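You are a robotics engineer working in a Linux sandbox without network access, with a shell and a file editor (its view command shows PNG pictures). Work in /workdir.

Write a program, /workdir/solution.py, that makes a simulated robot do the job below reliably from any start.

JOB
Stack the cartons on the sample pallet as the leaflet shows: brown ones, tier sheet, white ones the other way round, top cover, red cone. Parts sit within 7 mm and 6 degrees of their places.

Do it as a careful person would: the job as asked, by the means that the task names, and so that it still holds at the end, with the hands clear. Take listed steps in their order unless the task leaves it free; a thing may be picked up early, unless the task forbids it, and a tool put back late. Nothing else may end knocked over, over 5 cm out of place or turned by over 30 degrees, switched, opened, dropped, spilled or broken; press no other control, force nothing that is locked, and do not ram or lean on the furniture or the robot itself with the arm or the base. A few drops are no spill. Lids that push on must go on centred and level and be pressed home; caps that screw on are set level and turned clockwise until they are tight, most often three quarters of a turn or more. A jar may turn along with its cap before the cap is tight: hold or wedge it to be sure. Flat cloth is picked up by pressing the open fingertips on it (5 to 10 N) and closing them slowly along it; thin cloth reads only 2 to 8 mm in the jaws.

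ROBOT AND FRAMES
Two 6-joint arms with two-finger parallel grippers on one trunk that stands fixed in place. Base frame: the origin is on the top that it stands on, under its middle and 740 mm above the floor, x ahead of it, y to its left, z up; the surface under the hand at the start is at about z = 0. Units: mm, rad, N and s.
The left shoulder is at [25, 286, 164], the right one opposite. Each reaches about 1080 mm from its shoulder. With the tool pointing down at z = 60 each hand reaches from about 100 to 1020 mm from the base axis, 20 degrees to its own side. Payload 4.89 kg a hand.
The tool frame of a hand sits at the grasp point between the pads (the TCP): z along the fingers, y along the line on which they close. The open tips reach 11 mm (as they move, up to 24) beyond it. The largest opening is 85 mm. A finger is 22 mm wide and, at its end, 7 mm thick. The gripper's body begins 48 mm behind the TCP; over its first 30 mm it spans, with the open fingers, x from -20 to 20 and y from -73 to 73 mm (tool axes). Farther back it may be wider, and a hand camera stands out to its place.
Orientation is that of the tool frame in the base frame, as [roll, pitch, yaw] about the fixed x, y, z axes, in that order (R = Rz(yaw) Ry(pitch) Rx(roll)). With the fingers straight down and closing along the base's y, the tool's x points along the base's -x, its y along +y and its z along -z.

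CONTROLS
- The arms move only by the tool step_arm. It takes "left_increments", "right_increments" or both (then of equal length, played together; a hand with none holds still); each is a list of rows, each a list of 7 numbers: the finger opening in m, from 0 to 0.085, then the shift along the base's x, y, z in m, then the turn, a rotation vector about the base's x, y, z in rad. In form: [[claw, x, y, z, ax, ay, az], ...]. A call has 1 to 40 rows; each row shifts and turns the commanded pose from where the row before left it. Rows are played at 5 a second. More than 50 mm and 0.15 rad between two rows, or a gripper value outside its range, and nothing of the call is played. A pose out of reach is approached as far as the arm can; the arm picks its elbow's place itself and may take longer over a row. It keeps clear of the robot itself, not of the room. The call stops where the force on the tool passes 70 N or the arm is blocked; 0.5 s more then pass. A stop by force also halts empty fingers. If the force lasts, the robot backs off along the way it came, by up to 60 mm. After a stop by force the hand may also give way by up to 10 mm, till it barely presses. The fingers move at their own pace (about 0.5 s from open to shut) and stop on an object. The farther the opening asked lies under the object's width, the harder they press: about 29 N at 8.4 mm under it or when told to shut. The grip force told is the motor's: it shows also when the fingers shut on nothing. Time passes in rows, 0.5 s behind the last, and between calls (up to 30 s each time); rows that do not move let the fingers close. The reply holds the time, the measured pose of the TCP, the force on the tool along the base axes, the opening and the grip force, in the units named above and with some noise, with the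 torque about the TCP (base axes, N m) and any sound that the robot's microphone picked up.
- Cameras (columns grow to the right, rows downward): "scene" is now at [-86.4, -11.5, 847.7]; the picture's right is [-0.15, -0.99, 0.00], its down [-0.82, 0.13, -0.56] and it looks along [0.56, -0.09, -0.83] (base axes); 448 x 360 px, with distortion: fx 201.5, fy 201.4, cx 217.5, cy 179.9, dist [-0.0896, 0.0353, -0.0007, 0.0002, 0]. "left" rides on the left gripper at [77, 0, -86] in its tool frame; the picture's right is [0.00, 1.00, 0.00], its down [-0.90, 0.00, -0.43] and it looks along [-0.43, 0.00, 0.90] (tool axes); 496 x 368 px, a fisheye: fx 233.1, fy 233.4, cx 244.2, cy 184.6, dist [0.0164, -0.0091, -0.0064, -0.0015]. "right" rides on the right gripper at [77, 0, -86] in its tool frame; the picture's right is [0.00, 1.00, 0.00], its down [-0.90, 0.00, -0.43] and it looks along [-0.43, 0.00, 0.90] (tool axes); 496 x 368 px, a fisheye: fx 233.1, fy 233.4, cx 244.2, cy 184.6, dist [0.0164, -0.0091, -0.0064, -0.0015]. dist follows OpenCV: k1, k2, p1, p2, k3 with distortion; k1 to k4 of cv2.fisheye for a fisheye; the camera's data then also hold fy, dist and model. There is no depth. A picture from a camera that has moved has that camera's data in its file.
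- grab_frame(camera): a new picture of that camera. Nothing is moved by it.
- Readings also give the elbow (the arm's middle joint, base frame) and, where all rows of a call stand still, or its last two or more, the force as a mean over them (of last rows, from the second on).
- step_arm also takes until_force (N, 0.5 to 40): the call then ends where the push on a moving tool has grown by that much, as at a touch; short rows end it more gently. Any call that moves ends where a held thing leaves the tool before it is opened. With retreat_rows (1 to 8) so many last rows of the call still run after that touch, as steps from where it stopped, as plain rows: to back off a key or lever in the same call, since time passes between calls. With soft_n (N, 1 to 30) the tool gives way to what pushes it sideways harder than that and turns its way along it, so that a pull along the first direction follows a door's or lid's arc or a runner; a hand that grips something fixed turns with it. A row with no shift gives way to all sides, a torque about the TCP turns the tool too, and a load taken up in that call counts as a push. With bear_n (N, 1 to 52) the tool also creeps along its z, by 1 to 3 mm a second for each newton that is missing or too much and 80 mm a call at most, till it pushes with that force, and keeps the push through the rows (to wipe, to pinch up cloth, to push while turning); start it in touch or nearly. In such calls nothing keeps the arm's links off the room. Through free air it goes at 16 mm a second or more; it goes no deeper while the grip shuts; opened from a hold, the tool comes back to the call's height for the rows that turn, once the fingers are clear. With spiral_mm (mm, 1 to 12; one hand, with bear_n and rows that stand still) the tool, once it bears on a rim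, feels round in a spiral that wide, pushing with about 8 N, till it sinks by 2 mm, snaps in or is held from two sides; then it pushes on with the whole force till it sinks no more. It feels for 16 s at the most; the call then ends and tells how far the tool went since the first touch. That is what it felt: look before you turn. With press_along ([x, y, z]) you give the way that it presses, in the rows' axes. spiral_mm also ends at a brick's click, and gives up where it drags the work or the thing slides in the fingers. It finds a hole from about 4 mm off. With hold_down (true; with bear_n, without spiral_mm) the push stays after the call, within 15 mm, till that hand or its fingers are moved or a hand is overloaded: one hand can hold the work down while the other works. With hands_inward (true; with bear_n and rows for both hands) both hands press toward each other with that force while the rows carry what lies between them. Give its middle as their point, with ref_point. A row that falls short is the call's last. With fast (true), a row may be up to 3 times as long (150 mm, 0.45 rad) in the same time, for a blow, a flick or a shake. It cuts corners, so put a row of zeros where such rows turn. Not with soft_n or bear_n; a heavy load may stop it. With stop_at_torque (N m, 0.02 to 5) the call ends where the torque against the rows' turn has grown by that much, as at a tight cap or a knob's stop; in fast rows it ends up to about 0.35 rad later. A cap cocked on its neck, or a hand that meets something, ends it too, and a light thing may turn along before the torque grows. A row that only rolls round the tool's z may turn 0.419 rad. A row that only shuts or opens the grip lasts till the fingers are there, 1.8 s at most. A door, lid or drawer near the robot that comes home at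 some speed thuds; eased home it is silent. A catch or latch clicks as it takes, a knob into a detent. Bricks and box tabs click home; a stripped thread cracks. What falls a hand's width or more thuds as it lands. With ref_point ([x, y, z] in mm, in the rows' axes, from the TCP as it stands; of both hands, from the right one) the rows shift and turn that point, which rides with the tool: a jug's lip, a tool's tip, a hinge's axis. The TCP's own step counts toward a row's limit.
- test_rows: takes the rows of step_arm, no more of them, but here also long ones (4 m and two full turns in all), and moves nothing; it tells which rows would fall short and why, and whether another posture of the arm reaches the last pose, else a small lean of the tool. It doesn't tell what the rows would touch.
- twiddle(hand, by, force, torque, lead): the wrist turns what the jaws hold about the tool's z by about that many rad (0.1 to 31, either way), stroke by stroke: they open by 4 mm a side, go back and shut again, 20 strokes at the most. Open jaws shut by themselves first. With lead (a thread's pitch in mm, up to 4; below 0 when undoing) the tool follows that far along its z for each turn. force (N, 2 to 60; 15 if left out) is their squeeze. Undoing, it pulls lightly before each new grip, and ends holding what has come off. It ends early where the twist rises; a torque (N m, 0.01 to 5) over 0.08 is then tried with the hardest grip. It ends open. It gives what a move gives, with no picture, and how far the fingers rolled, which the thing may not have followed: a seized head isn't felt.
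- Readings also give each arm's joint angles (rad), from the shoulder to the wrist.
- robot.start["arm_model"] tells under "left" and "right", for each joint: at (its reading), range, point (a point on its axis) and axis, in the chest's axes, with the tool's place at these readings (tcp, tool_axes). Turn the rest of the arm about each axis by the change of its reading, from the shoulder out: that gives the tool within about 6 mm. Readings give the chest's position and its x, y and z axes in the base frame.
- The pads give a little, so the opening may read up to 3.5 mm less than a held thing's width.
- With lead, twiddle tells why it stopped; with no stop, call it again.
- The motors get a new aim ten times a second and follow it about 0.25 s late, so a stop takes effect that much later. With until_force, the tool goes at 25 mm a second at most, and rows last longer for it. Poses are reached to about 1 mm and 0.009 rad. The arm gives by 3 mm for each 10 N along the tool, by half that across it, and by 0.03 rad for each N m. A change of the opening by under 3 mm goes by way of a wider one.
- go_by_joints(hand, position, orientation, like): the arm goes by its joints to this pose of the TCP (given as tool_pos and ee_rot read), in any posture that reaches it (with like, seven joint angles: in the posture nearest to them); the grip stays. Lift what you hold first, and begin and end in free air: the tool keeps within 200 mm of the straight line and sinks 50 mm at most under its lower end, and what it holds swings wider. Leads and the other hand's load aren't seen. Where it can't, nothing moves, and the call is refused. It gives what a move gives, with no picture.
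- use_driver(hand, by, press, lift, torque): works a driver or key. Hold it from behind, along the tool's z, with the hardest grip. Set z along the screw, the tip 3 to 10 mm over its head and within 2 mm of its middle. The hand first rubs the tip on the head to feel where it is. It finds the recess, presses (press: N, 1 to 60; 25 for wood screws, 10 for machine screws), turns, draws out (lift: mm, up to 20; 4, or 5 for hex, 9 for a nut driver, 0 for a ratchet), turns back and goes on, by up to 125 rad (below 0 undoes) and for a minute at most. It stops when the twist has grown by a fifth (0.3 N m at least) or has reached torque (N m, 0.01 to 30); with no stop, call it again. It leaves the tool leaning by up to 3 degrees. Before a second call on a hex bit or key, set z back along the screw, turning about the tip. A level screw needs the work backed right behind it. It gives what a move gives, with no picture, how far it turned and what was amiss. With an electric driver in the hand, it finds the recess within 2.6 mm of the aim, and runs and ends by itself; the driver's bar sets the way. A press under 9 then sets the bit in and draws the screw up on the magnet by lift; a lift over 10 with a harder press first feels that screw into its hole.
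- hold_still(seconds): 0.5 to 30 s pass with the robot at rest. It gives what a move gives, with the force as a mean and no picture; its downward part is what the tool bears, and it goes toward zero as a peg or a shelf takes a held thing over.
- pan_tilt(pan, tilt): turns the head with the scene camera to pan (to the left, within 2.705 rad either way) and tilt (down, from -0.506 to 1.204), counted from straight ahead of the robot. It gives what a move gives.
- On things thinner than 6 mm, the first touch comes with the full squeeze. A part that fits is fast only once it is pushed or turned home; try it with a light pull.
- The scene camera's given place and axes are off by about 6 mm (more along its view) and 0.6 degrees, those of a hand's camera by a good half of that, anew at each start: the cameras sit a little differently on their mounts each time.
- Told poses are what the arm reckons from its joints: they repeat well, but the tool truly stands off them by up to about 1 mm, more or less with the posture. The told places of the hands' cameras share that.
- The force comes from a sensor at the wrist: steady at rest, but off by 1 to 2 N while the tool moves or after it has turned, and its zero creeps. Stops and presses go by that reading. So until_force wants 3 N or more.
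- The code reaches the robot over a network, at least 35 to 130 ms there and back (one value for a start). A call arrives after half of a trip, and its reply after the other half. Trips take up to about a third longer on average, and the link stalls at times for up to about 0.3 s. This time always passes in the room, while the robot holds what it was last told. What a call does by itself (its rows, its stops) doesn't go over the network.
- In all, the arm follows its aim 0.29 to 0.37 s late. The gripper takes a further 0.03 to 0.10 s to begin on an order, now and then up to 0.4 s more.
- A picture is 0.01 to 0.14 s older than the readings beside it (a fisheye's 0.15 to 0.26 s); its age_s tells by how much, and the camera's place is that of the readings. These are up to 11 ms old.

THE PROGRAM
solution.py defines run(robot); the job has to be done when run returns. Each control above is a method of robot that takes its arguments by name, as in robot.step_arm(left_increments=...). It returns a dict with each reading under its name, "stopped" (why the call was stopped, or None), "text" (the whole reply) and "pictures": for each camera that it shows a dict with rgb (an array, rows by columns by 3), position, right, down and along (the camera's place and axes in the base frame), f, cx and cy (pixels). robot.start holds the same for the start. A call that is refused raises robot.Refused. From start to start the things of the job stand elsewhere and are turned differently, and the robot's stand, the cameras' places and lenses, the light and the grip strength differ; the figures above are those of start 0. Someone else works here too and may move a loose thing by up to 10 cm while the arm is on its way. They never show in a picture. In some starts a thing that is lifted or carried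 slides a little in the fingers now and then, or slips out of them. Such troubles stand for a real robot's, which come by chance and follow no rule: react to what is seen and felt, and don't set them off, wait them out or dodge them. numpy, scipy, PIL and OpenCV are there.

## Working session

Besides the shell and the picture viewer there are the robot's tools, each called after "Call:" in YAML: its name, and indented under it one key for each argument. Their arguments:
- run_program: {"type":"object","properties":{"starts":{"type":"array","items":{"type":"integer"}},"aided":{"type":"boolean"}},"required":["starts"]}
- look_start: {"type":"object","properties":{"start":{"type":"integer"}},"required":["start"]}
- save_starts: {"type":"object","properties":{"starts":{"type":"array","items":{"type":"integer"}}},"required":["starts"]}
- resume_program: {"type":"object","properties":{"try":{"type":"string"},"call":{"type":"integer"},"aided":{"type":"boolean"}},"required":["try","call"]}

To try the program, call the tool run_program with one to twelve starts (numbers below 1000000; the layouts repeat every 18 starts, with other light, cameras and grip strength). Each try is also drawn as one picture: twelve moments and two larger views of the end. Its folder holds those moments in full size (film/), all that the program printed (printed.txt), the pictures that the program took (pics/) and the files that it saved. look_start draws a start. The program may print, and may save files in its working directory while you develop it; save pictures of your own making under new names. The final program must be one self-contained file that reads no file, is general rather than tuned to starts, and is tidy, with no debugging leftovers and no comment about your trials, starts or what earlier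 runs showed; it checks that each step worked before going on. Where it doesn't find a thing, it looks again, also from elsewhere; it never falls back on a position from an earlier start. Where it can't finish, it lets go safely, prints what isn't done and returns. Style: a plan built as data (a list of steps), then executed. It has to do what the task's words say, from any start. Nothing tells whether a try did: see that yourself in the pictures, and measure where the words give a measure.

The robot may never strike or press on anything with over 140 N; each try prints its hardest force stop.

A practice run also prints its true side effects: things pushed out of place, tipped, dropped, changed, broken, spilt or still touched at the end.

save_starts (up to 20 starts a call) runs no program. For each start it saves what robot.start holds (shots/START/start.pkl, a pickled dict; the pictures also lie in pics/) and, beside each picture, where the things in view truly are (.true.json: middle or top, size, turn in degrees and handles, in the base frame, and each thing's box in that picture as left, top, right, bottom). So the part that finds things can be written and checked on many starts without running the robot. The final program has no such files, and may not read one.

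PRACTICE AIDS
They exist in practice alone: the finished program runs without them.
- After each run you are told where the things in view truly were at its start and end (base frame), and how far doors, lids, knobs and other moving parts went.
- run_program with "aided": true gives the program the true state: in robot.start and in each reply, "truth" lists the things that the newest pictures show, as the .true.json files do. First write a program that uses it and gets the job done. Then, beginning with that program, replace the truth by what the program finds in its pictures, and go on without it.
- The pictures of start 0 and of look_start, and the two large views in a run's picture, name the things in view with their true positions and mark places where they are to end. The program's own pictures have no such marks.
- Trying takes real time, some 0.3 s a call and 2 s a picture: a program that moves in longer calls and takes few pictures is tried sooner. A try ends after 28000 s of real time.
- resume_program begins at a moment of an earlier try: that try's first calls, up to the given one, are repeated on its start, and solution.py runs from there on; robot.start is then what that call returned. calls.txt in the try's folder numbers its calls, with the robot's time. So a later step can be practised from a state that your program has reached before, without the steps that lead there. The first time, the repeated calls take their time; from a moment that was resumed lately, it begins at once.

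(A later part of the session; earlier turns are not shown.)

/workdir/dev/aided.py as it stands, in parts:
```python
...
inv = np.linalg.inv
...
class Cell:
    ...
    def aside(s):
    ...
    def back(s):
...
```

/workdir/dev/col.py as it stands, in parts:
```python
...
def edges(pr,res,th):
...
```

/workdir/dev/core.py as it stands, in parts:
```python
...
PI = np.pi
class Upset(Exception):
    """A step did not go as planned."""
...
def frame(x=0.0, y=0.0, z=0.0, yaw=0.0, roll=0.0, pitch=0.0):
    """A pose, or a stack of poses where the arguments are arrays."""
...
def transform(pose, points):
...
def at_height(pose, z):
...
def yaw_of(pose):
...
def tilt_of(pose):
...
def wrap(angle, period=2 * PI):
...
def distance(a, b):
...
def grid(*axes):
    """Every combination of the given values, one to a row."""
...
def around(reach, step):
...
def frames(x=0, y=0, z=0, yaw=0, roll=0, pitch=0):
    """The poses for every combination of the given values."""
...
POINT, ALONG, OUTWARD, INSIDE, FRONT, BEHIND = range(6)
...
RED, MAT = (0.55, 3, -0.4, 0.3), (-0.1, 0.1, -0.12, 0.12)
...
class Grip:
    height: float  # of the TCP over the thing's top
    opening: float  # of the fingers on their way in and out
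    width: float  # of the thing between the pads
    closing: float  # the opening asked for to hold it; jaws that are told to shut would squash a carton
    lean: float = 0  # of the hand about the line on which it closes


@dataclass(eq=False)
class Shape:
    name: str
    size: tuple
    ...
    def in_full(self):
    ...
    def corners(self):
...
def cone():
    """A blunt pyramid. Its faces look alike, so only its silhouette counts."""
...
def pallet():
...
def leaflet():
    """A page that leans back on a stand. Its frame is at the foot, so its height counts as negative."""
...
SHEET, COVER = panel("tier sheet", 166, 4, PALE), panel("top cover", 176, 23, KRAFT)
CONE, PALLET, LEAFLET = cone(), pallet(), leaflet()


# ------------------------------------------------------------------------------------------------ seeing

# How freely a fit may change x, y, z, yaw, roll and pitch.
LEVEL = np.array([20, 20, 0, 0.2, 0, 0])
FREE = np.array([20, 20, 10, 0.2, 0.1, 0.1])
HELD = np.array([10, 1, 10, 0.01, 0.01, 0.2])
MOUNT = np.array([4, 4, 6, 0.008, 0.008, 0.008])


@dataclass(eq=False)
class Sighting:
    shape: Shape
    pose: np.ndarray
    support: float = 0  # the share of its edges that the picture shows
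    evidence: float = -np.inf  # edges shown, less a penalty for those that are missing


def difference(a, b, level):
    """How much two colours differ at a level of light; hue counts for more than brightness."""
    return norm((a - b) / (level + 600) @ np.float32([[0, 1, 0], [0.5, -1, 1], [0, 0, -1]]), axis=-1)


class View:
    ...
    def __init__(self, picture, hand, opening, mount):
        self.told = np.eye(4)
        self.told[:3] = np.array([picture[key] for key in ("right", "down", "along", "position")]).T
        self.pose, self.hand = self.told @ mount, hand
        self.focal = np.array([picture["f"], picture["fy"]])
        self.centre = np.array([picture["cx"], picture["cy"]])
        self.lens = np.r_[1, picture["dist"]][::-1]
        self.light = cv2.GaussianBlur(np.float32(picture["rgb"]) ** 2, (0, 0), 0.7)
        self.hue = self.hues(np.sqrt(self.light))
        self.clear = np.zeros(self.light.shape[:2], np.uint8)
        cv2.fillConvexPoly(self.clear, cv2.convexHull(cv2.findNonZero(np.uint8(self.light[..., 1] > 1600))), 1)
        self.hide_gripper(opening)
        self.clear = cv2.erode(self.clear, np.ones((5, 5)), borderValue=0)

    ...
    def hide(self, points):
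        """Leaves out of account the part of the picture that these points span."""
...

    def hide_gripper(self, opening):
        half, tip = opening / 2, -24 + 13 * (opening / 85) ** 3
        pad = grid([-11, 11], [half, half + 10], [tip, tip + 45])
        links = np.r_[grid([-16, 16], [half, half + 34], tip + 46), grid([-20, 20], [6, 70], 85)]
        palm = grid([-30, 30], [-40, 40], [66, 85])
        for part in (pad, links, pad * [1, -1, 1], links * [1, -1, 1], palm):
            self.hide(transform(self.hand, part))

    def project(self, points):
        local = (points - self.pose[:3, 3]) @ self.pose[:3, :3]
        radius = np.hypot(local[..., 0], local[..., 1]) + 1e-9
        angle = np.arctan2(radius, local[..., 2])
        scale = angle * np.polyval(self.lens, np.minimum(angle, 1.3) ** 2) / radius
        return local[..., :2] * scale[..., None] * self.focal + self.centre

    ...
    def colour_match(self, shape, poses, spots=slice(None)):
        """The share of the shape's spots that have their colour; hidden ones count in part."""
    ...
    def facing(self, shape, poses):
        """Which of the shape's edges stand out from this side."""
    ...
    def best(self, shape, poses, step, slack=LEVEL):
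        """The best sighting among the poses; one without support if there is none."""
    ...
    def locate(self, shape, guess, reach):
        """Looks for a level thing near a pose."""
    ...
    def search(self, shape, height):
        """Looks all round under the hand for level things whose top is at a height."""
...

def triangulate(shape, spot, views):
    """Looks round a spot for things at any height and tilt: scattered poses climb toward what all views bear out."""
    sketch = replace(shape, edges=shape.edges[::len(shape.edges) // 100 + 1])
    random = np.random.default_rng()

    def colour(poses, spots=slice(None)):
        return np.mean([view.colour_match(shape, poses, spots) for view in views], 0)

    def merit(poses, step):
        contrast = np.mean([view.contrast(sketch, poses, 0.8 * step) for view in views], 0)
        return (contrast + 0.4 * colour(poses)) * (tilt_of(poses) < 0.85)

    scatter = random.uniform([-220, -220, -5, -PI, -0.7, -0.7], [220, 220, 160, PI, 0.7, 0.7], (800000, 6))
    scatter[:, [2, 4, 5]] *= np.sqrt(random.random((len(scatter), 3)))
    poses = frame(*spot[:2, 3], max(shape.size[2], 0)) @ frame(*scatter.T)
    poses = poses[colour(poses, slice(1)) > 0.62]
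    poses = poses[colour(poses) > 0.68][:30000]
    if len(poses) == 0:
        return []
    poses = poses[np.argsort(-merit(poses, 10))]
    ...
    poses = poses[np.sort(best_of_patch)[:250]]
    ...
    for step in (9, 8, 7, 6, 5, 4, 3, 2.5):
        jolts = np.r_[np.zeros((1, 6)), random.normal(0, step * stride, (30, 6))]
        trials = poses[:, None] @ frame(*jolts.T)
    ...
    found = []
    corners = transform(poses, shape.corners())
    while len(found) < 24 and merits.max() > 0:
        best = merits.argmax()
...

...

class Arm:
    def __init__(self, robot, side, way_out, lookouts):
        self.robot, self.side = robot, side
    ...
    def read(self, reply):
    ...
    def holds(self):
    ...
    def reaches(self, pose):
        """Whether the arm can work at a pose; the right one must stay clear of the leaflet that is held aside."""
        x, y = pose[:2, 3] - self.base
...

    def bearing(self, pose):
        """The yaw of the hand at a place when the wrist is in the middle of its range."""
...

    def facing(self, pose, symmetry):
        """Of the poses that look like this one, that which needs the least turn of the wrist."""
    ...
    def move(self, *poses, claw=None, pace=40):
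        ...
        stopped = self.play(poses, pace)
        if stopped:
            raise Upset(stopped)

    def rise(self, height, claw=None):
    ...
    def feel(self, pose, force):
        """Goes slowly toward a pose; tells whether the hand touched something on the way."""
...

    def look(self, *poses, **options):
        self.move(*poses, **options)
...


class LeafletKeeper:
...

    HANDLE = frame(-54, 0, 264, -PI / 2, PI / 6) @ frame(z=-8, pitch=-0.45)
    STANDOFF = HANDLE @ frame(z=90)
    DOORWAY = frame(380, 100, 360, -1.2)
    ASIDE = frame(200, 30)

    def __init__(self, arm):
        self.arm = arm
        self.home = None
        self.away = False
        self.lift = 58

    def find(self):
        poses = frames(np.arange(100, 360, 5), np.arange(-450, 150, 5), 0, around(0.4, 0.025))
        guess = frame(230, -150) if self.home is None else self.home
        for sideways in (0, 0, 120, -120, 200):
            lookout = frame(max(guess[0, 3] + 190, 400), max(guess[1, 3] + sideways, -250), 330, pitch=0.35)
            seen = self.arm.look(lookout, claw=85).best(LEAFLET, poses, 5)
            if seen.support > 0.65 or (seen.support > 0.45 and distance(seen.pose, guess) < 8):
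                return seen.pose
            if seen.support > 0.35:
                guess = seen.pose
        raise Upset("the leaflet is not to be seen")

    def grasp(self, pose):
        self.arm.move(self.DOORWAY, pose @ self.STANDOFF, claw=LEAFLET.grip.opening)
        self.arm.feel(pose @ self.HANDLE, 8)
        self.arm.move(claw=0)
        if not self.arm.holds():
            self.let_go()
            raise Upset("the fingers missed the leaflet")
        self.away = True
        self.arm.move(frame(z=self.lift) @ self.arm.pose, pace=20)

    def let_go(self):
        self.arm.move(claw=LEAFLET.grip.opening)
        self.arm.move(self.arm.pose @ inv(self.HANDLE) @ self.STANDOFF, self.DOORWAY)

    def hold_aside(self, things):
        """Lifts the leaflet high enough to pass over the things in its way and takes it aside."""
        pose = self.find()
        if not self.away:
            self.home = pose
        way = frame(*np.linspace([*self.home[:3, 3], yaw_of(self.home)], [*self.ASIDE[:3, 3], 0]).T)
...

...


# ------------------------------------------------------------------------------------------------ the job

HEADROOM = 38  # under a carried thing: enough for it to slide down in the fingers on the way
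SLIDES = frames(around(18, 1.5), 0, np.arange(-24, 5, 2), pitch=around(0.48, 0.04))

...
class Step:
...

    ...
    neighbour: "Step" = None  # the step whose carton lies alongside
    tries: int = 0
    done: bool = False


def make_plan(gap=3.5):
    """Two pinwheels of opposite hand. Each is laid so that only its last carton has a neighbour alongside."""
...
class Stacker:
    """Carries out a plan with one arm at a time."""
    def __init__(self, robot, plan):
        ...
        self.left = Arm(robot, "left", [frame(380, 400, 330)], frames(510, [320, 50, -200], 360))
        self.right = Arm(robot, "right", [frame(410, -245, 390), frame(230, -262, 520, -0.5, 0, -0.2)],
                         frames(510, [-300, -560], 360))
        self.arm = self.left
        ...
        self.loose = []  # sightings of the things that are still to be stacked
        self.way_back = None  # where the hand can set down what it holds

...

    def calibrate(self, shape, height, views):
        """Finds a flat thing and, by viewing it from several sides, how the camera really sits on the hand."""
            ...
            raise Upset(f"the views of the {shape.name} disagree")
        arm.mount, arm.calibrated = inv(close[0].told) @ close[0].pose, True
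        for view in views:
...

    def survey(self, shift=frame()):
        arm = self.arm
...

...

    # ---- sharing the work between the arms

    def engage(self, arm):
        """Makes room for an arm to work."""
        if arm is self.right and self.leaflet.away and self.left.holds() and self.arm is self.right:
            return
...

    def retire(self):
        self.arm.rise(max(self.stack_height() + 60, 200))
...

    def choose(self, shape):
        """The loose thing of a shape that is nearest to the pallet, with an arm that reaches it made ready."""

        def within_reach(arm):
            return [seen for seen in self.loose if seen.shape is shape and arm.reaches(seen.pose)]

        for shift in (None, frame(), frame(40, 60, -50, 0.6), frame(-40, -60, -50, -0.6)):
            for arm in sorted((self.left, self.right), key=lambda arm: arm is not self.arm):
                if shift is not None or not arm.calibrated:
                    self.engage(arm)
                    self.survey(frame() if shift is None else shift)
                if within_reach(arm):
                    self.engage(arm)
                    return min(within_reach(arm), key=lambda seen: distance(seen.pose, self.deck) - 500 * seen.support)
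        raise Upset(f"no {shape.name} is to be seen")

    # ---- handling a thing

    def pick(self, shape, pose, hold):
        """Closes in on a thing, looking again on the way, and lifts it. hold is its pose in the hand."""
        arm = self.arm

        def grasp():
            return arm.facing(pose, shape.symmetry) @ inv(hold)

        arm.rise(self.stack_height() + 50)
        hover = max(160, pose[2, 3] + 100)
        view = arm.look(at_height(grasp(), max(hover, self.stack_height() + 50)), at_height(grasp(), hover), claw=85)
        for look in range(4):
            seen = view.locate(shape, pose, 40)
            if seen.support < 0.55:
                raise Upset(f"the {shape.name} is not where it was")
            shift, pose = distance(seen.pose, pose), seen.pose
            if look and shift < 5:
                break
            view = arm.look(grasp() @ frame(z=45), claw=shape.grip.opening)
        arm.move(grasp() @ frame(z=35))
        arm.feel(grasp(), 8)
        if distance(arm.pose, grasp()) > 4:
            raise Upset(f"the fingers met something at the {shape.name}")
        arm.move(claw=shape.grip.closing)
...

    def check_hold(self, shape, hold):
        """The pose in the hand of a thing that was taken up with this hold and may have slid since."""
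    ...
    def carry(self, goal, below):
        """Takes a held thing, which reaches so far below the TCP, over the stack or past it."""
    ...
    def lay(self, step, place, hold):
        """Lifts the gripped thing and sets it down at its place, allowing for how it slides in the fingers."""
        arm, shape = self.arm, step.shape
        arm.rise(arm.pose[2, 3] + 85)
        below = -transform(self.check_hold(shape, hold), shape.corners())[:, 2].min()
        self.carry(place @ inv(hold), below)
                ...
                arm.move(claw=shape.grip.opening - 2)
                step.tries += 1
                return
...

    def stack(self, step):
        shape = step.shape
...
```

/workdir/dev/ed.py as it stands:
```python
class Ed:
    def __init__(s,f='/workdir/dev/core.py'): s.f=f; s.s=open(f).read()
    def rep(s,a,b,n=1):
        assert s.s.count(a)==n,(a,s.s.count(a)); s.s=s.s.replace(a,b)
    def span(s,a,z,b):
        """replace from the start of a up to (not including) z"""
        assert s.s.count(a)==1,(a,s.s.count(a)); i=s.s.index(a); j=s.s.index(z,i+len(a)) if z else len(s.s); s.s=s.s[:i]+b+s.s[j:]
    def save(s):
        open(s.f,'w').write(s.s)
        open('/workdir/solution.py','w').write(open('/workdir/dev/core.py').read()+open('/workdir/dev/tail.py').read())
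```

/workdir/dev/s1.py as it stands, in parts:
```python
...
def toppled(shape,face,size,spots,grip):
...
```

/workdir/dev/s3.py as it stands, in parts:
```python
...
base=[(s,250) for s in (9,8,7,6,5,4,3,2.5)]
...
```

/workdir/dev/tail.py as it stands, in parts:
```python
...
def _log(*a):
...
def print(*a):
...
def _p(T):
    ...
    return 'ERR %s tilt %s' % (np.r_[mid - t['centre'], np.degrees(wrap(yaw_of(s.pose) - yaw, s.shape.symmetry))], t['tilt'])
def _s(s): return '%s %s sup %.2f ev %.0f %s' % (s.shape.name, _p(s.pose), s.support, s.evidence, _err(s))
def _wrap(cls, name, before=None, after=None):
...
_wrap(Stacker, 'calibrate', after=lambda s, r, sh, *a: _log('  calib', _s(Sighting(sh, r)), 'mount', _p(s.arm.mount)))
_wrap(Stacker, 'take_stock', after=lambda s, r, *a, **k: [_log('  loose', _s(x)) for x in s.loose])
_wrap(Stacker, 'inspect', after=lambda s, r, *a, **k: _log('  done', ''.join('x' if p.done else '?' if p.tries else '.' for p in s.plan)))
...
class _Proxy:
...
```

```bash
cd /workdir && cat > /tmp/e3.py <<'E'
import sys; sys.path.insert(0,'/workdir/dev')
from ed import Ed
e=Ed()
# ---- shapes
e.rep('''CONE, PALLET, LEAFLET = cone(), pallet(), leaflet()
''','''CONE, PALLET, LEAFLET = cone(), pallet(), leaflet()
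BARE_MAT = Shape("bare mat", (220, 220, 0), PI / 2, [], {MAT: grid(around(110, 10), around(110, 10), 0)})


def hand_parts(opening):
    """The corners of the pads, the finger links and the palm, in the hand's frame."""
    half, tip = opening / 2, -24 + 13 * (opening / 85) ** 3
    pad = grid([-11, 11], [half, half + 10], [tip, tip + 45])
    links = np.r_[grid([-16, 16], [half, half + 34], tip + 46), grid([-20, 20], [6, 70], 85)]
    return [pad, links, pad * [1, -1, 1], links * [1, -1, 1], grid([-30, 30], [-40, 40], [66, 85])]
''')
e.rep('''    evidence: float = -np.inf  # edges shown, less a penalty for those that are missing
''','''    evidence: float = -np.inf  # edges shown, less a penalty for those that are missing

    def middle(self):
        return self.pose @ frame(z=-self.shape.size[2] / 2)

    def contains(self, points, margin=0):
        return (np.abs(transform(inv(self.middle()), points)) < np.abs(self.shape.size) / 2 + margin).all(-1)
''')
e.rep('''        self.hide_gripper(opening)
''','''        for part in hand_parts(opening):
            self.hide(transform(hand, part))
''')
e.span('''    def hide_gripper''','''    def project''','')
e.rep('''MOUNT = np.array([4, 4, 6, 0.008, 0.008, 0.008])
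''','''MOUNT = np.array([4, 4, 6, 0.008, 0.008, 0.008])

RANDOM = np.random.default_rng(0)
''')
e.rep('''def triangulate(shape, spot, views):''','''def triangulate(shape, spot, views, scope=(220, 220, 160, PI, 0.7, 0.7)):''')
e.rep('''    random = np.random.default_rng()
''','')
e.span('''    scatter = random.uniform''','''    poses = frame(*spot''','''    scatter = RANDOM.uniform([-1, -1, 0, -1, -1, -1], 1, (800000, 6)) * scope
    scatter[:, [2, 4, 5]] *= np.sqrt(RANDOM.random((len(scatter), 3)))
''')
e.rep('random.normal(0','RANDOM.normal(0')
e.rep('len(found) < 24','len(found) < 16')
# ---- arm
e.span('''        """Whether the arm can work at a pose''','''    def bearing''','''        """Whether the arm can work at a pose, clear of the right hand at rest or of the leaflet held aside."""
        x, y = pose[:2, 3] - self.base
        clear = norm((pose - RIGHT_REST)[:2, 3]) > 190 if self.side == "left" else y < x
        return clear and np.hypot(x, y) < 830

''')
e.rep('''class Arm:
''','''RIGHT_REST = frame(230, -262, 520, -0.5, 0, -0.2)


class Arm:
''')
e.rep('frame(410, -245, 390), frame(230, -262, 520, -0.5, 0, -0.2)],\n                         frames','frame(410, -245, 390), RIGHT_REST], frames')
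e.rep('''        if stopped:
            raise Upset(stopped)
''','''        if stopped or (poses and distance(self.pose, poses[-1]) > 15):
            raise Upset(stopped or f"the {self.side} hand does not get to its goal")
''')
e.rep('''    def look(self, *poses''','''    def let_go(self, claw, retreat):
        """Opens the fingers and draws them straight back."""
        self.move(claw=claw)
        self.move(self.pose @ frame(z=retreat), pace=20)

    def look(self, *poses''')
# ---- leaflet
e.span('''    STANDOFF = HANDLE''','''# ------------------------------------------------------------------------------------------------ the job''','''    DOORWAY = frame(380, 100, 360, -1.2)
    ASIDE = frame(200, 30)

    def __init__(self, arm):
        self.arm = arm
        self.pose = None  # where it was last seen or taken
        self.home = None
        self.away = False
        self.lift = 58

    def find(self):
        poses = frames(np.arange(100, 360, 5), np.arange(-450, 150, 5), 0, around(0.4, 0.025))
        views = []
        for lookout in frames([420, 490], [-150, -250, -20], 330, pitch=0.35):
            views.append(self.arm.look(lookout, claw=85))
            found = [views[-1].best(LEAFLET, poses, 5)]
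            if len(views) > 2:
                found += triangulate(LEAFLET, frame(230, -150), views[-3:], (110, 280, 60, 0.5, 0.2, 0.5))
            seen = max(found, key=lambda seen: seen.support)
            if seen.support > 0.8 - 0.04 * len(views):
                self.pose = seen.pose
                return
        raise Upset("the leaflet is not to be seen")

    def grasp(self):
        handle = self.pose @ self.HANDLE
        self.arm.move(self.DOORWAY, handle @ frame(z=90), claw=LEAFLET.grip.opening)
        self.arm.feel(handle, 8)
        self.away = True
        self.arm.move(claw=LEAFLET.grip.closing)
        if not self.arm.holds():
            raise Upset("the fingers missed the leaflet")
        self.arm.move(frame(z=self.lift) @ self.arm.pose, pace=20)

    def let_go(self):
        self.arm.let_go(LEAFLET.grip.opening, 90)
        self.arm.move(self.DOORWAY)

    def hold_aside(self, things):
        """Lifts the leaflet high enough to pass over the things in its way and takes it aside."""
        self.find()
        if self.home is None:
            self.home = self.pose
        way = Sighting(LEAFLET, frame(*np.linspace([*self.home[:3, 3], yaw_of(self.home)], [*self.ASIDE[:3, 3], 0]).T))
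        for thing in things:
            if way.contains(transform(thing.pose, thing.shape.corners()), 15).any():
                self.lift = max(self.lift, thing.pose[2, 3] + 35)
        self.grasp()
        self.pose = frame(z=self.lift) @ self.ASIDE
        self.arm.move(self.pose @ self.HANDLE, pace=20)

    def set_back(self):
        self.arm.move()
        if self.arm.holds():
            self.arm.move(frame(z=self.lift) @ self.home @ self.HANDLE, pace=20)
            self.arm.feel(frame(z=-2) @ self.home @ self.HANDLE, 6)
        if self.arm.claw == LEAFLET.grip.closing:
            self.let_go()
        self.find()
        if distance(self.pose, self.home) > 30 or abs(yaw_of(self.pose) - yaw_of(self.home)) > 0.25:
            self.grasp()
            raise Upset("the leaflet is not yet back in its place")
        self.away = False


''')
# ---- job
e.rep('''    tries: int = 0
    done: bool = False
''','''    attempts: int = 0
    laid: bool = False  # whether the thing has been set down there
    done: bool = False  # whether it has been seen to sit right
''')
e.rep('''SLIDES = frames''','''TIPPING = 1.0  # the lean of the hand at which a toppled thing falls onto its next face
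MAX_ATTEMPTS = 12
SLIDES = frames''')
e.span('''        self.way_back = None''','''    def calibrate''','''        self.way_back = None  # the pose in which the hand can set down what it holds

    # ---- keeping track of things

    def stack_height(self):
        return PALLET.size[2] + max((step.place[2, 3] for step in self.plan if step.laid), default=0)

    def stacked(self):
        return [Sighting(step.shape, self.deck @ step.place) for step in self.plan if step.done]

    def note(self, sightings):
        """Enters sightings among the loose things; of those that share a spot, the newest and best."""
        known = self.stacked()
        count = len(known)
        for seen in sorted(sightings, key=lambda seen: (seen.evidence, seen.support), reverse=True) + self.loose:
            if all(distance(other.middle(), seen.middle()) > 42 for other in known if other.shape.name == seen.shape.name):
                known.append(seen)
        self.loose = known[count:]

    def hide_leaflet(self, views):
        """Its drawings must not be taken for the things themselves."""
        for view in views:
            view.hide(transform(self.leaflet.pose, LEAFLET.edges[:, POINT]))

''')
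e.span('''    def survey(self''','''    # ---- sharing''','''    def survey(self):
        """Searches the working arm's part of the table for all that is still to be stacked."""
        arm = self.arm
        arm.rise(self.stack_height() + 60, claw=85)
        views = [arm.look(lookout) for lookout in arm.lookouts]
        if not arm.calibrated and arm is self.left:
            deck = self.calibrate(PALLET, 36, views)
            self.deck = deck @ frame(yaw=wrap(yaw_of(deck), PI) - yaw_of(deck))
            self.leaflet.find()
        elif not arm.calibrated:
            self.calibrate(SHEET, 22, views)
        arm.calibrated = True
        self.hide_leaflet(views)
        found = [seen for shape in {step.shape for step in self.plan if not step.done} for view in views
                 for seen in view.search(shape, 22 if shape is SHEET else shape.size[2])]
        self.note([seen for seen in found if seen.support > (0.5 if seen.shape is CONE else 0.68)
                   and distance(seen.pose, self.deck) > 110 and seen.pose[0, 3] > 240])

    def scrutinise(self, shape, spot):
        """Looks round a spot from three sides for things of a shape, however they may lie."""
        arm = self.arm
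        over = frame(np.clip(spot[0, 3], 450, 620), spot[1, 3], max(self.stack_height() + 140, 250))
        arm.rise(self.stack_height() + 80, claw=85)
        views = [arm.look(over @ frame(yaw=arm.bearing(over) + turn) @ frame(-20)) for turn in (-1.6, 0, 1.6)]
        self.hide_leaflet(views)
        found = [seen for form in (shape.in_full(), *shape.toppled) for seen in triangulate(form, over, views)]
        self.note([seen for seen in found if seen.support > 0.6])

    def inspect(self, shape):
        """Looks at what has been laid of a tier; a thing that is out of place counts as loose again."""
        laid = [step for step in self.plan if step.shape is shape and step.laid]
        arm = self.arm
        height = self.stack_height()
        arm.rise(height + 45)
        view = arm.look(frame(*self.deck[:2, 3], height + 100, yaw_of(arm.pose)), claw=85)
        for step in laid:
            place, tolerance = self.deck @ step.place, min(3.5 + step.attempts / 2, 6)
            seen = view.locate(shape, place, 40)
            turn = np.degrees(wrap(yaw_of(seen.pose) - yaw_of(place), shape.symmetry))
            step.done = seen.support > 0.5 and distance(seen.pose, place) < tolerance and abs(turn) < tolerance - 1
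        if not all(step.done for step in laid):
            self.scrutinise(shape, self.deck)

    def clearing(self, thing):
        """Finds a bare patch of the mat; returns the pose in which to set a thing down there, tipped if toppled."""
        arm, shape = self.arm, thing.shape
        views = [arm.look(lookout, claw=85) for lookout in arm.lookouts]
        spots = frames(np.arange(420, 600, 20), arm.base[1] + around(300, 20))
        bareness = np.max([view.colour_match(BARE_MAT, spots) for view in views], 0)
        pose = spots[np.argmax(bareness - distance(spots, thing.pose) / 50000)]
        pose = pose @ frame(yaw=arm.bearing(pose))
        if shape.foot is None:
            return at_height(pose, shape.size[2])
        pose = pose @ frame(-30, pitch=TIPPING - shape.grip.lean) @ frame(yaw=-shape.foot)
        return at_height(pose, -transform(pose, shape.edges[:, POINT])[:, 2].min())

''')
e.span('''        if arm is self.right and self.leaflet.away''','''    def retire''','''        if arm is self.left:
            if self.arm is self.right:
                self.retire()
            if self.leaflet.away:
                self.leaflet.set_back()
        elif self.arm is self.left:
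            self.left.rise(260)
            self.leaflet.hold_aside(self.loose)
            self.arm = arm
            arm.move(arm.way_out[0])

''')
e.span('''    def choose(self''','''    def check_hold''','''    def choose(self, shape):
        """The loose thing of a shape that lies uppermost or nearest to the pallet, with its arm made ready."""

        def within_reach(arm):
            return [seen for seen in self.loose if seen.shape.name == shape.name and arm.reaches(seen.pose)]

        def urgency(seen):
            return 10 * seen.pose[2, 3] + 400 * seen.support - distance(seen.pose, self.deck)

        for lost in (False, True):
            for arm in sorted((self.left, self.right), key=lambda arm: arm is not self.arm):
                if lost or not arm.calibrated:
                    self.engage(arm)
                    self.survey()
                for spot in arm.lookouts[np.argsort(distance(arm.lookouts, self.deck))]:
                    if lost and not within_reach(self.left) + within_reach(self.right):
                        self.scrutinise(shape, spot)
                if within_reach(arm):
                    self.engage(arm)
                    return max(within_reach(arm), key=urgency)
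        raise Upset(f"no {shape.name} is to be seen")

    # ---- handling a thing

    def easiest(self, thing, holds):
        """Of a thing's poses in the hand, that in which the hand keeps clear of other things and turns least."""
        camera = grid([-95, -60], [-20, 20], 70)
        points = np.concatenate([*hand_parts(thing.shape.grip.opening), camera])
        others = [Sighting(PALLET, self.deck), *self.stacked(), *self.loose]

        def trouble(hold):
            hand = thing.pose @ inv(hold)
            swept = transform(hand @ frames(z=[0, 15, 30, 45]), points)
            turn = abs(wrap(yaw_of(hand) - self.arm.bearing(hand)))
            return sum(other.contains(swept).sum() for other in others) + turn ** 2 / 2

        return min(holds, key=trouble)

    def pick(self, thing, hold):
        """Closes in on a thing, looking again on the way, and lifts it. hold is its pose in the hand."""
        arm, shape, pose = self.arm, thing.shape, thing.pose

        def hand(standoff):
            return pose @ inv(hold) @ frame(z=standoff)

        height = self.stack_height() + 60
        arm.rise(height)
        view = arm.look(at_height(hand(120), max(hand(120)[2, 3], height)), hand(120), claw=85)
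        for look in range(4):
            seen = view.locate(shape, pose, 40)
            if seen.support < 0.55:
                raise Upset(f"the {shape.name} is not where it was")
            shift, pose = distance(seen.pose, pose), seen.pose
            if look and shift < 5:
                break
            view = arm.look(hand(45), claw=shape.grip.opening)
        arm.move(hand(35))
        arm.feel(hand(0), 8)
        if distance(arm.pose, hand(0)) > 14:
            raise Upset(f"the fingers met something at the {shape.name}")
        if self.way_back is None:
            self.way_back = arm.pose
        arm.move(claw=shape.grip.closing)
        if not arm.holds() or abs(arm.opening - shape.grip.width) > 4:
            arm.let_go(shape.grip.opening, 45)
            raise Upset(f"the fingers missed the {shape.name}")
        arm.rise(arm.pose[2, 3] + 85)

''')
e.rep('''        """Lifts the gripped thing and sets it down at its place, allowing for how it slides in the fingers."""
        arm, shape = self.arm, step.shape
        arm.rise(arm.pose[2, 3] + 85)
''','''        """Sets the held thing down at its place, allowing for how it slides in the fingers."""
        arm, shape = self.arm, step.shape
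''')
e.rep('step.tries += 1','step.laid = True')
e.span('''    def stack(self, step):''',None,'''    def set_down(self):
        """Puts the held thing on the table."""
        arm = self.arm
        self.carry(self.way_back, self.way_back[2, 3] + 25)
        arm.move(frame(z=35) @ self.way_back, pace=25)
        arm.feel(frame(z=-10) @ self.way_back, 5)
        arm.let_go(min(arm.opening + 14, 85), 60)

    def stack(self, step):
        """Fetches a thing and lays it in its place; one that has toppled is only turned toward standing."""
        thing = self.choose(step.shape)
        self.loose.remove(thing)
        shape, grip = thing.shape, thing.shape.grip
        on_table = tilt_of(thing.pose) < 0.06 and thing.pose[2, 3] < shape.size[2] + 25
        self.way_back = None if on_table and shape.foot is None else self.clearing(thing)
        hold = inv(frame(z=grip.height, pitch=grip.lean))
        if shape.foot is not None:
            hold = self.easiest(thing, hold @ (frames([0, -25, 25], yaw=[0, PI]) if shape.foot else frames()))
            self.way_back = self.way_back @ inv(hold)
            self.pick(thing, hold)
            self.set_down()
            self.scrutinise(step.shape, self.way_back)
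            return
        nominal = self.deck @ step.place
        place = self.arm.facing(nominal, shape.symmetry)
        if step.neighbour and step.neighbour.done:
            # Beside a neighbour, a finger finds room only in the hollow of the pinwheel, off the carton's middle.
            hold = frame(-12 * place[:3, 0] @ nominal[:3, 0]) @ hold
        if self.way_back is not None:
            self.way_back = self.way_back @ inv(hold)
        self.pick(thing, self.easiest(thing, hold @ frames(yaw=np.arange(0, 2 * PI, shape.symmetry))))
        self.lay(step, place, hold)
        self.inspect(step.shape)

    def free_hand(self):
        """Sets down whatever the working hand still holds and lifts it clear."""
        self.engage(self.arm)
        if self.arm.holds():
            self.set_down()
        self.arm.rise(max(self.stack_height() + 60, 160))

    def recover(self, step):
        """Looks at how things stand around the hand and on the pallet after an upset."""
        self.free_hand()
        if self.arm.calibrated:
            spot = self.arm.pose
            if any(other.laid for other in self.plan if other.shape is step.shape):
                self.inspect(step.shape)
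            self.scrutinise(step.shape, spot)

    def begin(self):
        self.right.rise(400)
        self.right.move(RIGHT_REST)

    def finish(self):
        self.free_hand()
        self.engage(self.left)
        self.retire()

    def execute(self):
        attempt(self.begin)
        in_order = True
        while (step := next((step for step in self.plan if not step.done), None)) and step.attempts < MAX_ATTEMPTS:
            step.attempts += 1
            in_order = attempt(self.stack if in_order else self.recover, step)
        any(attempt(self.finish) for _ in range(4))


def attempt(action, *arguments):
    """Tells whether the action went as planned."""
    try:
        action(*arguments)
    except Upset as upset:
        print("Upset:", upset)
        return False
    return True


def run(robot):
    stacker = Stacker(robot, make_plan())
    stacker.execute()
    undone = [step.name for step in stacker.plan if not step.done] + ["setting the leaflet back"] * stacker.leaflet.away
    print("Not done: " + ", ".join(undone) if undone else "Done: the pallet is stacked.")
''')
e.save()
t=open('/workdir/dev/tail.py').read()
t=t.replace("_wrap(Stacker, 'take_stock', after=lambda s, r, *a, **k: [_log('  loose', _s(x)) for x in s.loose])","""_wrap(Stacker, 'survey', after=lambda s, r, *a, **k: [_log('  loose', _s(x)) for x in s.loose])
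_wrap(Stacker, 'scrutinise', after=lambda s, r, sh, *a, **k: [_log('  scrut', _s(x)) for x in s.loose if x.shape.name == sh.name and x.evidence < -1e9])
_wrap(Stacker, 'clearing', after=lambda s, r, *a, **k: _log('  clearing', _p(r)))
_wrap(Arm, 'move', after=lambda s, r, *a, **k: a and distance(s.pose, a[-1]) > 5 and _log('  SHORT', _p(s.pose), _p(a[-1])))""").replace('p.tries','p.laid').replace("(s.shape.name, _p(s.pose)","(s.shape.name + ('' if s.shape.foot is None else '/foot%.1f' % s.shape.foot), _p(s.pose)")
open('/workdir/dev/tail.py','w').write(t)
Ed().save()
E
python /tmp/e3.py; python -c "import solution"; awk 'length>120{print FILENAME":"FNR}' dev/core.py; wc -l dev/core.py; python --version; cat dev/fake.py | head -30
```

```text
dev/core.py:677
970 dev/core.py
Python 3.13.15
import sys; sys.path.insert(0,'/workdir/dev')
import aided, pickle, numpy as np, builtins
from aided import *
from kin import truth
aided.print=builtins.print
class Fake:
    def __init__(s,n):
        s.start=pickle.load(open(f'/workdir/shots/{n}/start.pkl','rb')); s.start['truth']=truth(n); s.st=dict(s.start); s.arms={h:Arm(s,h) for h in('left','right')}
    def step_arm(s,**k):
        for h,a in s.arms.items():
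            for r in k.get(h+'_increments',[]):
                assert np.linalg.norm(r[1:4])<=0.05 and np.linalg.norm(r[4:])<=0.15
                a.pose[:3,3]+=np.array(r[1:4])*1000; a.pose[:3,:3]=spin(r[4:])@a.pose[:3,:3]
                q=a.solve(a.pose,a.joints)
                if q is None: builtins.print('UNREACH',h,a.coordinates(a.pose).round(2))
                else: a.joints=q
            s.st.update({h+'_tool_pos':a.pose[:3,3].copy(),h+'_ee_rot':Rotation.from_matrix((a.pose@FLIP)[:3,:3]).as_euler('xyz'),h+'_joint angles':a.joints,'text':'clock'})
        return dict(s.st)
    def grab_frame(s,camera): return {'pictures':{camera:{}},'truth':s.start['truth'][:1]}
import os; os.chdir('/tmp')
for n in sys.argv[1:]: run(Fake(int(n)))
```

```bash
cd /workdir && cat > /tmp/e4.py <<'E'
import sys; sys.path.insert(0,'/workdir/dev')
from ed import Ed
e=Ed()
e.rep('arm.mount, arm.calibrated = inv(close[0].told) @ close[0].pose, True','arm.mount = inv(close[0].told) @ close[0].pose')
e.rep('''        self.away = False
        self.lift = 58
''','''        self.away = False  # whether it has yet to be set back
        self.in_hand = False
        self.lift = 58
''')
e.rep('''        handle = self.pose @ self.HANDLE
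''','''        handle = self.pose @ self.HANDLE
        self.away = self.in_hand = True
''')
e.rep('''        self.away = True
        self.arm.move(claw=LEAFLET''','''        self.arm.move(claw=LEAFLET''')
e.rep('''        self.arm.move(self.DOORWAY)
''','''        self.arm.move(self.DOORWAY)
        self.in_hand = False
''')
e.span('''    def set_back(self):''','''# ------------------------------------------------------------------------------------------------ the job''','''    def set_back(self):
        self.arm.move()
        for regrasp in (False, True, True):
            if regrasp:
                self.grasp()
            if self.arm.holds():
                self.arm.move(frame(z=self.lift) @ self.home @ self.HANDLE, pace=20)
                self.arm.feel(frame(z=-2) @ self.home @ self.HANDLE, 6)
            if self.in_hand:
                self.let_go()
            self.find()
            if distance(self.pose, self.home) < 30 and abs(yaw_of(self.pose) - yaw_of(self.home)) < 0.25:
                self.away = False
                return
        raise Upset("the leaflet is not back in its place")


''')
e.rep('''            if all(distance(other.middle(), seen.middle()) > 42 for other in known if other.shape.name == seen.shape.name):
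''','''            alike = [other for other in known if other.shape.name == seen.shape.name]
            if all(distance(other.middle(), seen.middle()) > 42 for other in alike):
''')
e.rep('''        """Enters sightings among the loose things; of those that share a spot, the newest and best."""''','''        """Updates the loose things: keeps the newest and best sighting of each spot, unless its thing is stacked."""''')
e.rep('''        if not all(step.done for step in laid):
            self.scrutinise''','''        if all(step.done for step in laid):
            self.note([])
        else:
            self.scrutinise''')
e.rep('turn ** 2 / 2','(turn / 1.6) ** 6')
e.rep('''        if self.way_back is None:
            self.way_back = arm.pose
''','')
e.rep('''        arm.move(frame(z=35) @ self.way_back, pace=25)
''','')
e.span('''    def stack(self, step):''','''    def free_hand''','''    def tip_over(self, thing):
        """Takes a toppled thing to a bare patch and lets it fall onto its next face there."""
        shape = thing.shape
        options = frames([0, -25, 25], yaw=[0, PI]) if shape.foot else frames()
        hold = self.easiest(thing, shape.grip.hold() @ options)
        self.way_back = self.clearing(thing) @ inv(hold)
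        self.pick(thing, hold)
        self.set_down()

    def stack(self, step):
        shape = step.shape
        thing = self.choose(shape)
        self.loose.remove(thing)
        if thing.shape.foot is not None:
            self.tip_over(thing)
            self.scrutinise(shape, self.way_back)
            return
        nominal = self.deck @ step.place
        place = self.arm.facing(nominal, shape.symmetry)
        # Beside a neighbour, a finger finds room only in the hollow of the pinwheel, off the carton's middle.
        offset = 12 if step.neighbour and step.neighbour.done else 0
        hold = frame(-offset * place[:3, 0] @ nominal[:3, 0]) @ shape.grip.hold()
        on_table = tilt_of(thing.pose) < 0.06 and thing.pose[2, 3] < shape.size[2] + 21
        self.way_back = self.arm.facing(thing.pose if on_table else self.clearing(thing), shape.symmetry) @ inv(hold)
        self.pick(thing, self.easiest(thing, hold @ frames(yaw=np.arange(0, 2 * PI, shape.symmetry))))
        self.lay(step, place, hold)
        self.inspect(shape)

''')
e.rep('''    lean: float = 0  # of the hand about the line on which it closes
''','''    lean: float = 0  # of the hand about the line on which it closes

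    def hold(self):
        """The thing's pose in the hand."""
        return inv(frame(z=self.height, pitch=self.lean))
''')
e.save()
E
python /tmp/e4.py; cat > dev/slip.py <<'E'

# deliberate drops near the stack, for practising the recovery
_D = dict(arm=None, rng=None, n=0)
def _before_lay(s, step, place, hold):
    if _D['rng'] is None: _D['rng'] = np.random.default_rng(int(abs(s.left.mount[0, 3]) * 1e6))
    if step.attempts == 1 and _D['rng'].random() < _P.get(step.shape.name, 0): _D['arm'] = s.deck
_wrap(Stacker, 'lay', before=_before_lay)
_carry = Stacker.carry
def _carry2(s, goal, below):
    if _D['arm'] is not None: _D['go'] = _D['rng'].uniform(*_R); _D['arm'] = None
    _carry(s, goal, below)
Stacker.carry = _carry2
_step = _Proxy.step_arm
def _step2(s, **k):
    if not _D.get('go'): return _step(s, **k)
    key = [a for a in k if 'incr' in a][0]; rows = np.array(k[key]); left = np.cumsum(norm(rows[::-1, 1:3], axis=1))[::-1] * 1000
    i = max(0, int((left > _D['go']).sum()) - 1); _D['go'] = 0; claw = rows[0, 0]
    rows = rows[:i + 2]; rows[i:, 0] += 0.022
    r = _step(s, **{key: rows.tolist()}); _log('DROP at', r[key.split('_')[0] + '_tool_pos'])
    r = _step(s, **{key: [[claw, 0, 0, 0, 0, 0, 0]] * 2})
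    return dict(r, stopped='dropped on purpose')
_Proxy.step_arm = _step2
E
cat dev/core.py dev/tail.py dev/slip.py > solution.py; echo "_P={'brown carton':.4,'white carton':.4,'tier sheet':.6,'top cover':.6,'red cone':1}; _R=(20,170)" >> solution.py; python -c "import solution"
```

```text
(no output)
```

Call:
run_program:
  starts: [73,74,75,76]
  aided: true

```text
start 73: the program ran to its end; ended at 1658 s after 542 calls; force stops 0; side effects: seal carton on the floor; picture: runs/019_start73/film.png
truly, at the start (base frame, mm): pourer carton middle [667.0, -325.0, 28.0], turned 0.0 degrees; pourer carton middle [663.0, 9.0, 28.0], turned -175.0 degrees; pourer carton middle [636.0, -405.0, 28.0], turned -176.0 degrees; pourer carton middle [665.0, 96.0, 28.0], turned -173.0 degrees; seal carton middle [651.0, 184.0, 28.0], turned 177.0 degrees; seal carton middle [673.0, -137.0, 28.0], turned 95.0 degrees; seal carton middle [630.0, 358.0, 28.0], turned 124.0 degrees; seal carton middle [592.0, -565.0, 28.0], turned 170.0 degrees; small tier sheet middle [465.0, -385.0, 20.0], turned 90.0 degrees; top cover middle [385.0, 85.0, 12.0], turned 87.0 degrees; warning cone middle [475.0, 241.0, 35.0], turned -122.0 degrees; sample pallet middle [520.0, -150.0, 18.0], turned 90.0 degrees; leaflet middle [228.0, -238.0, 133.0], turned 88.0 degrees
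truly, at the end (base frame, mm): pourer carton middle [493.0, -207.0, 64.0], turned 180.0 degrees; pourer carton middle [577.0, -176.0, 64.0], turned -90.0 degrees; pourer carton middle [463.0, -123.0, 64.0], turned 90.0 degrees; seal carton middle [461.0, -179.0, 123.0], turned 90.0 degrees; seal carton middle [494.0, -97.0, 123.0], turned 1.0 degrees; seal carton middle [499.0, -564.0, 25.0], turned 60.0 degrees; small tier sheet middle [520.0, -149.0, 93.0], turned 90.0 degrees; top cover middle [385.0, 85.0, 12.0], turned 87.0 degrees; warning cone middle [475.0, 241.0, 35.0], turned -122.0 degrees; leaflet middle [226.0, -224.0, 133.0], turned 91.0 degrees
Not done: white carton 3, white carton 4, top cover, red cone

start 74: the program ran to its end; ended at 1110 s after 505 calls; force stops 0; side effects: none; picture: runs/019_start74/film.png
truly, at the start (base frame, mm): pourer carton middle [660.0, -304.0, 28.0], turned -5.0 degrees; pourer carton middle [682.0, -15.0, 28.0], turned 79.0 degrees; pourer carton middle [647.0, -414.0, 28.0], turned 105.0 degrees; pourer carton middle [640.0, 91.0, 28.0], turned -174.0 degrees; seal carton middle [632.0, 190.0, 28.0], turned -177.0 degrees; seal carton middle [508.0, -577.0, 28.0], turned 137.0 degrees; seal carton middle [444.0, 342.0, 28.0], turned 25.0 degrees; seal carton middle [626.0, -610.0, 28.0], turned 80.0 degrees; small tier sheet middle [465.0, -385.0, 20.0], turned 90.0 degrees; top cover middle [465.0, 85.0, 12.0], turned 90.0 degrees; warning cone middle [452.0, 230.0, 35.0], turned 13.0 degrees; sample pallet middle [520.0, -150.0, 18.0], turned 90.0 degrees
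truly, at the end (base frame, mm): pourer carton middle [546.0, -94.0, 64.0], turned 0.0 degrees; pourer carton middle [493.0, -207.0, 64.0], turned 180.0 degrees; pourer carton middle [464.0, -123.0, 64.0], turned 90.0 degrees; seal carton middle [547.0, -207.0, 123.0], turned 180.0 degrees; seal carton middle [493.0, -94.0, 123.0], turned -180.0 degrees; seal carton middle [577.0, -124.0, 123.0], turned -90.0 degrees; seal carton middle [462.0, -178.0, 123.0], turned -90.0 degrees; small tier sheet middle [519.0, -151.0, 93.0], turned 90.0 degrees; top cover middle [512.0, 113.0, 12.0], turned -94.0 degrees; warning cone middle [455.0, 250.0, 35.0], turned 4.0 degrees
Not done: top cover, red cone

start 75: the program ran to its end; ended at 1507 s after 689 calls; force stops 0; side effects: none; picture: runs/019_start75/film.png
truly, at the start (base frame, mm): pourer carton middle [685.0, -240.0, 28.0], turned -48.0 degrees; pourer carton middle [643.0, 29.0, 28.0], turned -13.0 degrees; pourer carton middle [637.0, -376.0, 28.0], turned 150.0 degrees; pourer carton middle [606.0, 127.0, 28.0], turned 8.0 degrees; seal carton middle [631.0, 344.0, 28.0], turned 175.0 degrees; seal carton middle [664.0, -500.0, 28.0], turned -168.0 degrees; seal carton middle [652.0, 241.0, 28.0], turned -175.0 degrees; seal carton middle [602.0, -647.0, 28.0], turned 28.0 degrees; small tier sheet middle [465.0, -385.0, 20.0], turned 90.0 degrees; top cover middle [357.0, 115.0, 12.0], turned 180.0 degrees; warning cone middle [423.0, 290.0, 35.0], turned -151.0 degrees; sample pallet middle [520.0, -150.0, 18.0], turned 90.0 degrees; leaflet middle [243.0, -233.0, 133.0], turned 89.0 degrees
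truly, at the end (base frame, mm): pourer carton middle [493.0, -207.0, 64.0], turned 0.0 degrees; pourer carton middle [577.0, -177.0, 64.0], turned -90.0 degrees; pourer carton middle [463.0, -123.0, 64.0], turned -90.0 degrees; seal carton middle [577.0, -123.0, 123.0], turned 90.0 degrees; seal carton middle [494.0, -94.0, 123.0], turned 180.0 degrees; seal carton middle [547.0, -207.0, 123.0], turned 180.0 degrees; seal carton middle [464.0, -178.0, 123.0], turned 90.0 degrees; small tier sheet middle [522.0, -151.0, 93.0], turned 90.0 degrees; top cover middle [434.0, -24.0, 82.0], turned -126.0 degrees; warning cone middle [423.0, 290.0, 35.0], turned -151.0 degrees; leaflet middle [241.0, -229.0, 133.0], turned 91.0 degrees
Not done: top cover, red cone

start 76: the program ran to its end; ended at 1154 s after 494 calls; force stops 0; side effects: none; picture: runs/019_start76/film.png
truly, at the start (base frame, mm): pourer carton middle [687.0, -218.0, 28.0], turned 74.0 degrees; pourer carton middle [681.0, -49.0, 28.0], turned 116.0 degrees; pourer carton middle [666.0, -409.0, 28.0], turned -148.0 degrees; pourer carton middle [612.0, 105.0, 28.0], turned -126.0 degrees; seal carton middle [625.0, 300.0, 28.0], turned 160.0 degrees; seal carton middle [499.0, -620.0, 28.0], turned -2.0 degrees; seal carton middle [352.0, 295.0, 28.0], turned -84.0 degrees; seal carton middle [627.0, -544.0, 28.0], turned 63.0 degrees; small tier sheet middle [465.0, -385.0, 20.0], turned 90.0 degrees; top cover middle [426.0, 92.0, 12.0], turned 11.0 degrees; warning cone middle [484.0, 304.0, 35.0], turned 102.0 degrees; sample pallet middle [520.0, -150.0, 18.0], turned 90.0 degrees
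truly, at the end (base frame, mm): pourer carton middle [493.0, -208.0, 64.0], turned -179.0 degrees; pourer carton middle [578.0, -176.0, 64.0], turned -90.0 degrees; pourer carton middle [463.0, -123.0, 64.0], turned 90.0 degrees; seal carton middle [498.0, -17.0, 61.0], turned 92.0 degrees; seal carton middle [490.0, -94.0, 123.0], turned 1.0 degrees; seal carton middle [463.0, -177.0, 123.0], turned -88.0 degrees; seal carton middle [565.0, -283.0, 25.0], turned -16.0 degrees; small tier sheet middle [518.0, -153.0, 93.0], turned 93.0 degrees; top cover middle [425.0, 104.0, 12.0], turned 14.0 degrees; warning cone middle [484.0, 304.0, 35.0], turned 102.0 degrees
Not done: white carton 3, white carton 4, top cover, red cone
```

```bash
cd /workdir && cat > dev/rep2.sh <<'E'
#!/bin/bash
for f in /workdir/runs/$1*/log.txt; do echo "== $f"; grep -e DROP -e PRINT -e Error -e SHORT -e "done .*?" -e "chose.*-inf" -e "scrut.*tilt [1-9]" $f | grep -v -e "on purpose" | sed -e 's/ev -inf //' -e 's/: the held.*one//' -e 's/  */ /g' -e 's/\.[0-9]\([] ]\)/\1/g' -e 's/\.\([] ]\)/\1/g' -e 's/ carton//' -e 's/PRINT //' | cut -c1-130; done
E
chmod +x dev/rep2.sh; dev/rep2.sh 019 | grep -v scrut
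```

```text
== /workdir/runs/019_start73/log.txt
 129 c64 Upset: the left hand does not get to its goal
 388 c195 DROP at [463.1, -177.1, 234]
 539 c264 DROP at [555.2, -150.6, 235]
 752 c311 Upset: the left hand does not get to its goal
 755 c313 Upset: the left hand does not get to its goal
 978 c367 Upset: stopped in row 5 (left hand)
1196 c419 Upset: the left hand does not get to its goal
1456 c487 chose right white/foot1 [ 547 -207 95 180 -0 -0] sup 0.61 ERR [ 86 -28 -54 90 ] tilt 0
1497 c494 Upset: the white is not where it was
1514 c505 chose right white/foot1 [ 522 -381 60 -30 -21 0] sup 0.70 ERR [ -1 0 -0 179] tilt 156
1658 c542 Not done: white 3, white carton 4, top cover, red cone
== /workdir/runs/019_start74/log.txt
 67 c29 DROP at [536.8, -162.0, 139]
 82 c38 chose left brown [ 548 -150 91 148 0 -0] sup 0.82 ERR [-0 -1 -0 0] tilt 0
 153 c69 Upset: the brown is not where it was
 172 c80 chose left brown [ 670 13 55 -169 0 -0] sup 0.83 ERR [-0 -1 -0 -0] tilt 0
 299 c132 DROP at [560.0, -119.6, 174]
 317 c144 chose right brown [ 656 -169 74 171 3 -23] sup 0.84 ERR [ 0 -0 0 1] tilt 25
 497 c240 DROP at [475.4, -212.6, 235]
 516 c252 chose right white/foot1 [ 473 -376 65 92 -0 -12] sup 0.86 ERR [ 0 0 -0 -0] tilt 168
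 602 c276 chose right white/foot-1 [ 462 -568 48 47 -2 -1] sup 0.78 ERR [ 1 -0 -1 -180 ] tilt 90
 685 c300 chose right white [ 562 -707 54 -135 0 0] sup 0.89 ERR [ 1 -1 -1 0] tilt 0
 823 c362 DROP at [548.5, -24.6, 233]
 841 c374 chose left white [527 -0 77 120 0 0] sup 0.77 ERR [-0 -0 -0 -0] tilt 0
 927 c412 DROP at [513.0, -123.2, 219]
 943 c421 chose left top cover [512 109 5 176 10 -0] sup 0.66 ERR [ -0 -5 -17 0] tilt 180
 961 c430 Upset: the top cover is not where it was
 976 c438 chose left top cover [512 111 2 175 0 11] sup 0.76 ERR [ 2 -1 -20 -0] tilt 180
 993 c447 Upset: the top cover is not where it was
1008 c455 chose left top cover [512 111 0 -3 0 2] sup 0.77 ERR [ -0 -1 -22 0] tilt 180
1023 c462 Upset: the fingers met something at the top cover
1038 c470 chose left top cover [512 111 1 176 -0 11] sup 0.76 ERR [ 2 -1 -21 0] tilt 180
1055 c479 Upset: the top cover is not where it was
1070 c487 chose left top cover [511 111 1 176 -1 -3 ] sup 0.76 ERR [ -0 -1 -21 0] tilt 180
1084 c494 Upset: the fingers met something at the top cover
1109 c505 Not done: top cover, red cone
== /workdir/runs/019_start75/log.txt
 64 c29 DROP at [524.4, -157.9, 138]
 81 c38 chose left brown [ 556 -108 91 -6 -0 0] sup 0.86 ERR [ 0 -0 0 -0] tilt 0
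 164 c76 DROP at [474.5, -103.2, 174]
 182 c88 chose left brown [498 -25 79 -68 -12 -28] sup 0.85 ERR [ 0 -0 1 -7 ] tilt 30
 324 c146 DROP at [625.3, -176.4, 176]
 342 c158 chose right brown [ 678 -218 59 -52 -16 -0] sup 0.78 ERR [ 0 1 -0 -0] tilt 17
 409 c182 chose right brown [ 636 -374 55 -30 0 0] sup 0.79 ERR [-0 1 0 0 ] tilt 0
 611 c302 Upset: the fingers missed the white
 632 c313 chose left white [670 415 55 -8 0 0] sup 0.87 ERR [ 0 0 0 -0] tilt 0
 716 c345 DROP at [467.9, -62.9, 218]
 865 c410 Upset: no top cover is to be seen
1012 c475 Upset: no top cover is to be seen
1160 c539 Upset: no top cover is to be seen
1307 c604 Upset: no top cover is to be seen
1455 c668 Upset: no top cover is to be seen
1507 c689 Not done: top cover, red cone
== /workdir/runs/019_start76/log.txt
 178 c89 DROP at [561.3, -105.4, 177]
 196 c101 chose right brown [ 564 -110 91 -171 0 -0] sup 0.82 ERR [ 0 0 -0 -0] tilt 0
 312 c157 DROP at [501.1, -233.4, 140]
 327 c166 chose right tier sheet [ 486 -295 50 -0 34 -0 ] sup 0.84 ERR [ 0 0 0 -0] tilt 35
 386 c202 DROP at [517.8, -175.8, 179]
 507 c255 DROP at [491.0, -95.5, 234]
 525 c267 done xxxxx?.....
 568 c274 chose left white [ 490 -100 150 -176 -0 -0] sup 0.70 ERR [-0 0 0 0] tilt 0
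 636 c300 chose left white/foot0 [499 -47 115 -87 -3 22] sup 0.75 ERR [ -2 -9 3 -179] tilt 59
 651 c309 Upset: the white is not where it was
 755 c349 chose right white/foot-1 [ 564 -283 49 163 -0 -0] sup 0.61 ERR [ -0 0 -0 179] tilt 90
 769 c360 Upset: the fingers met something at the white
 787 c371 chose right white/foot-1 [ 565 -283 48 163 -0 0] sup 0.73 ERR [ 0 0 -1 179] tilt 90
 830 c382 Upset: the fingers met something at the white
 848 c393 chose right white/foot-1 [ 565 -283 48 163 0 0] sup 0.76 ERR [ 0 -0 -2 179] tilt 90
 892 c404 Upset: the fingers met something at the white
 910 c415 chose right white/foot-1 [ 565 -282 48 -16 1 -1] sup 0.69 ERR [ 0 0 -1 -0] tilt 90
 955 c426 Upset: the fingers met something at the white
 973 c437 chose right white/foot-1 [ 565 -283 47 163 0 0] sup 0.77 ERR [ 0 -0 -2 179] tilt 90
1016 c448 Upset: the fingers met something at the white
1034 c459 chose right white/foot-1 [ 565 -282 48 163 -2 1] sup 0.71 ERR [ 0 0 -1 179] tilt 90
1078 c470 Upset: the fingers met something at the white
1154 c494 Not done: white 3, white carton 4, top cover, red cone
```

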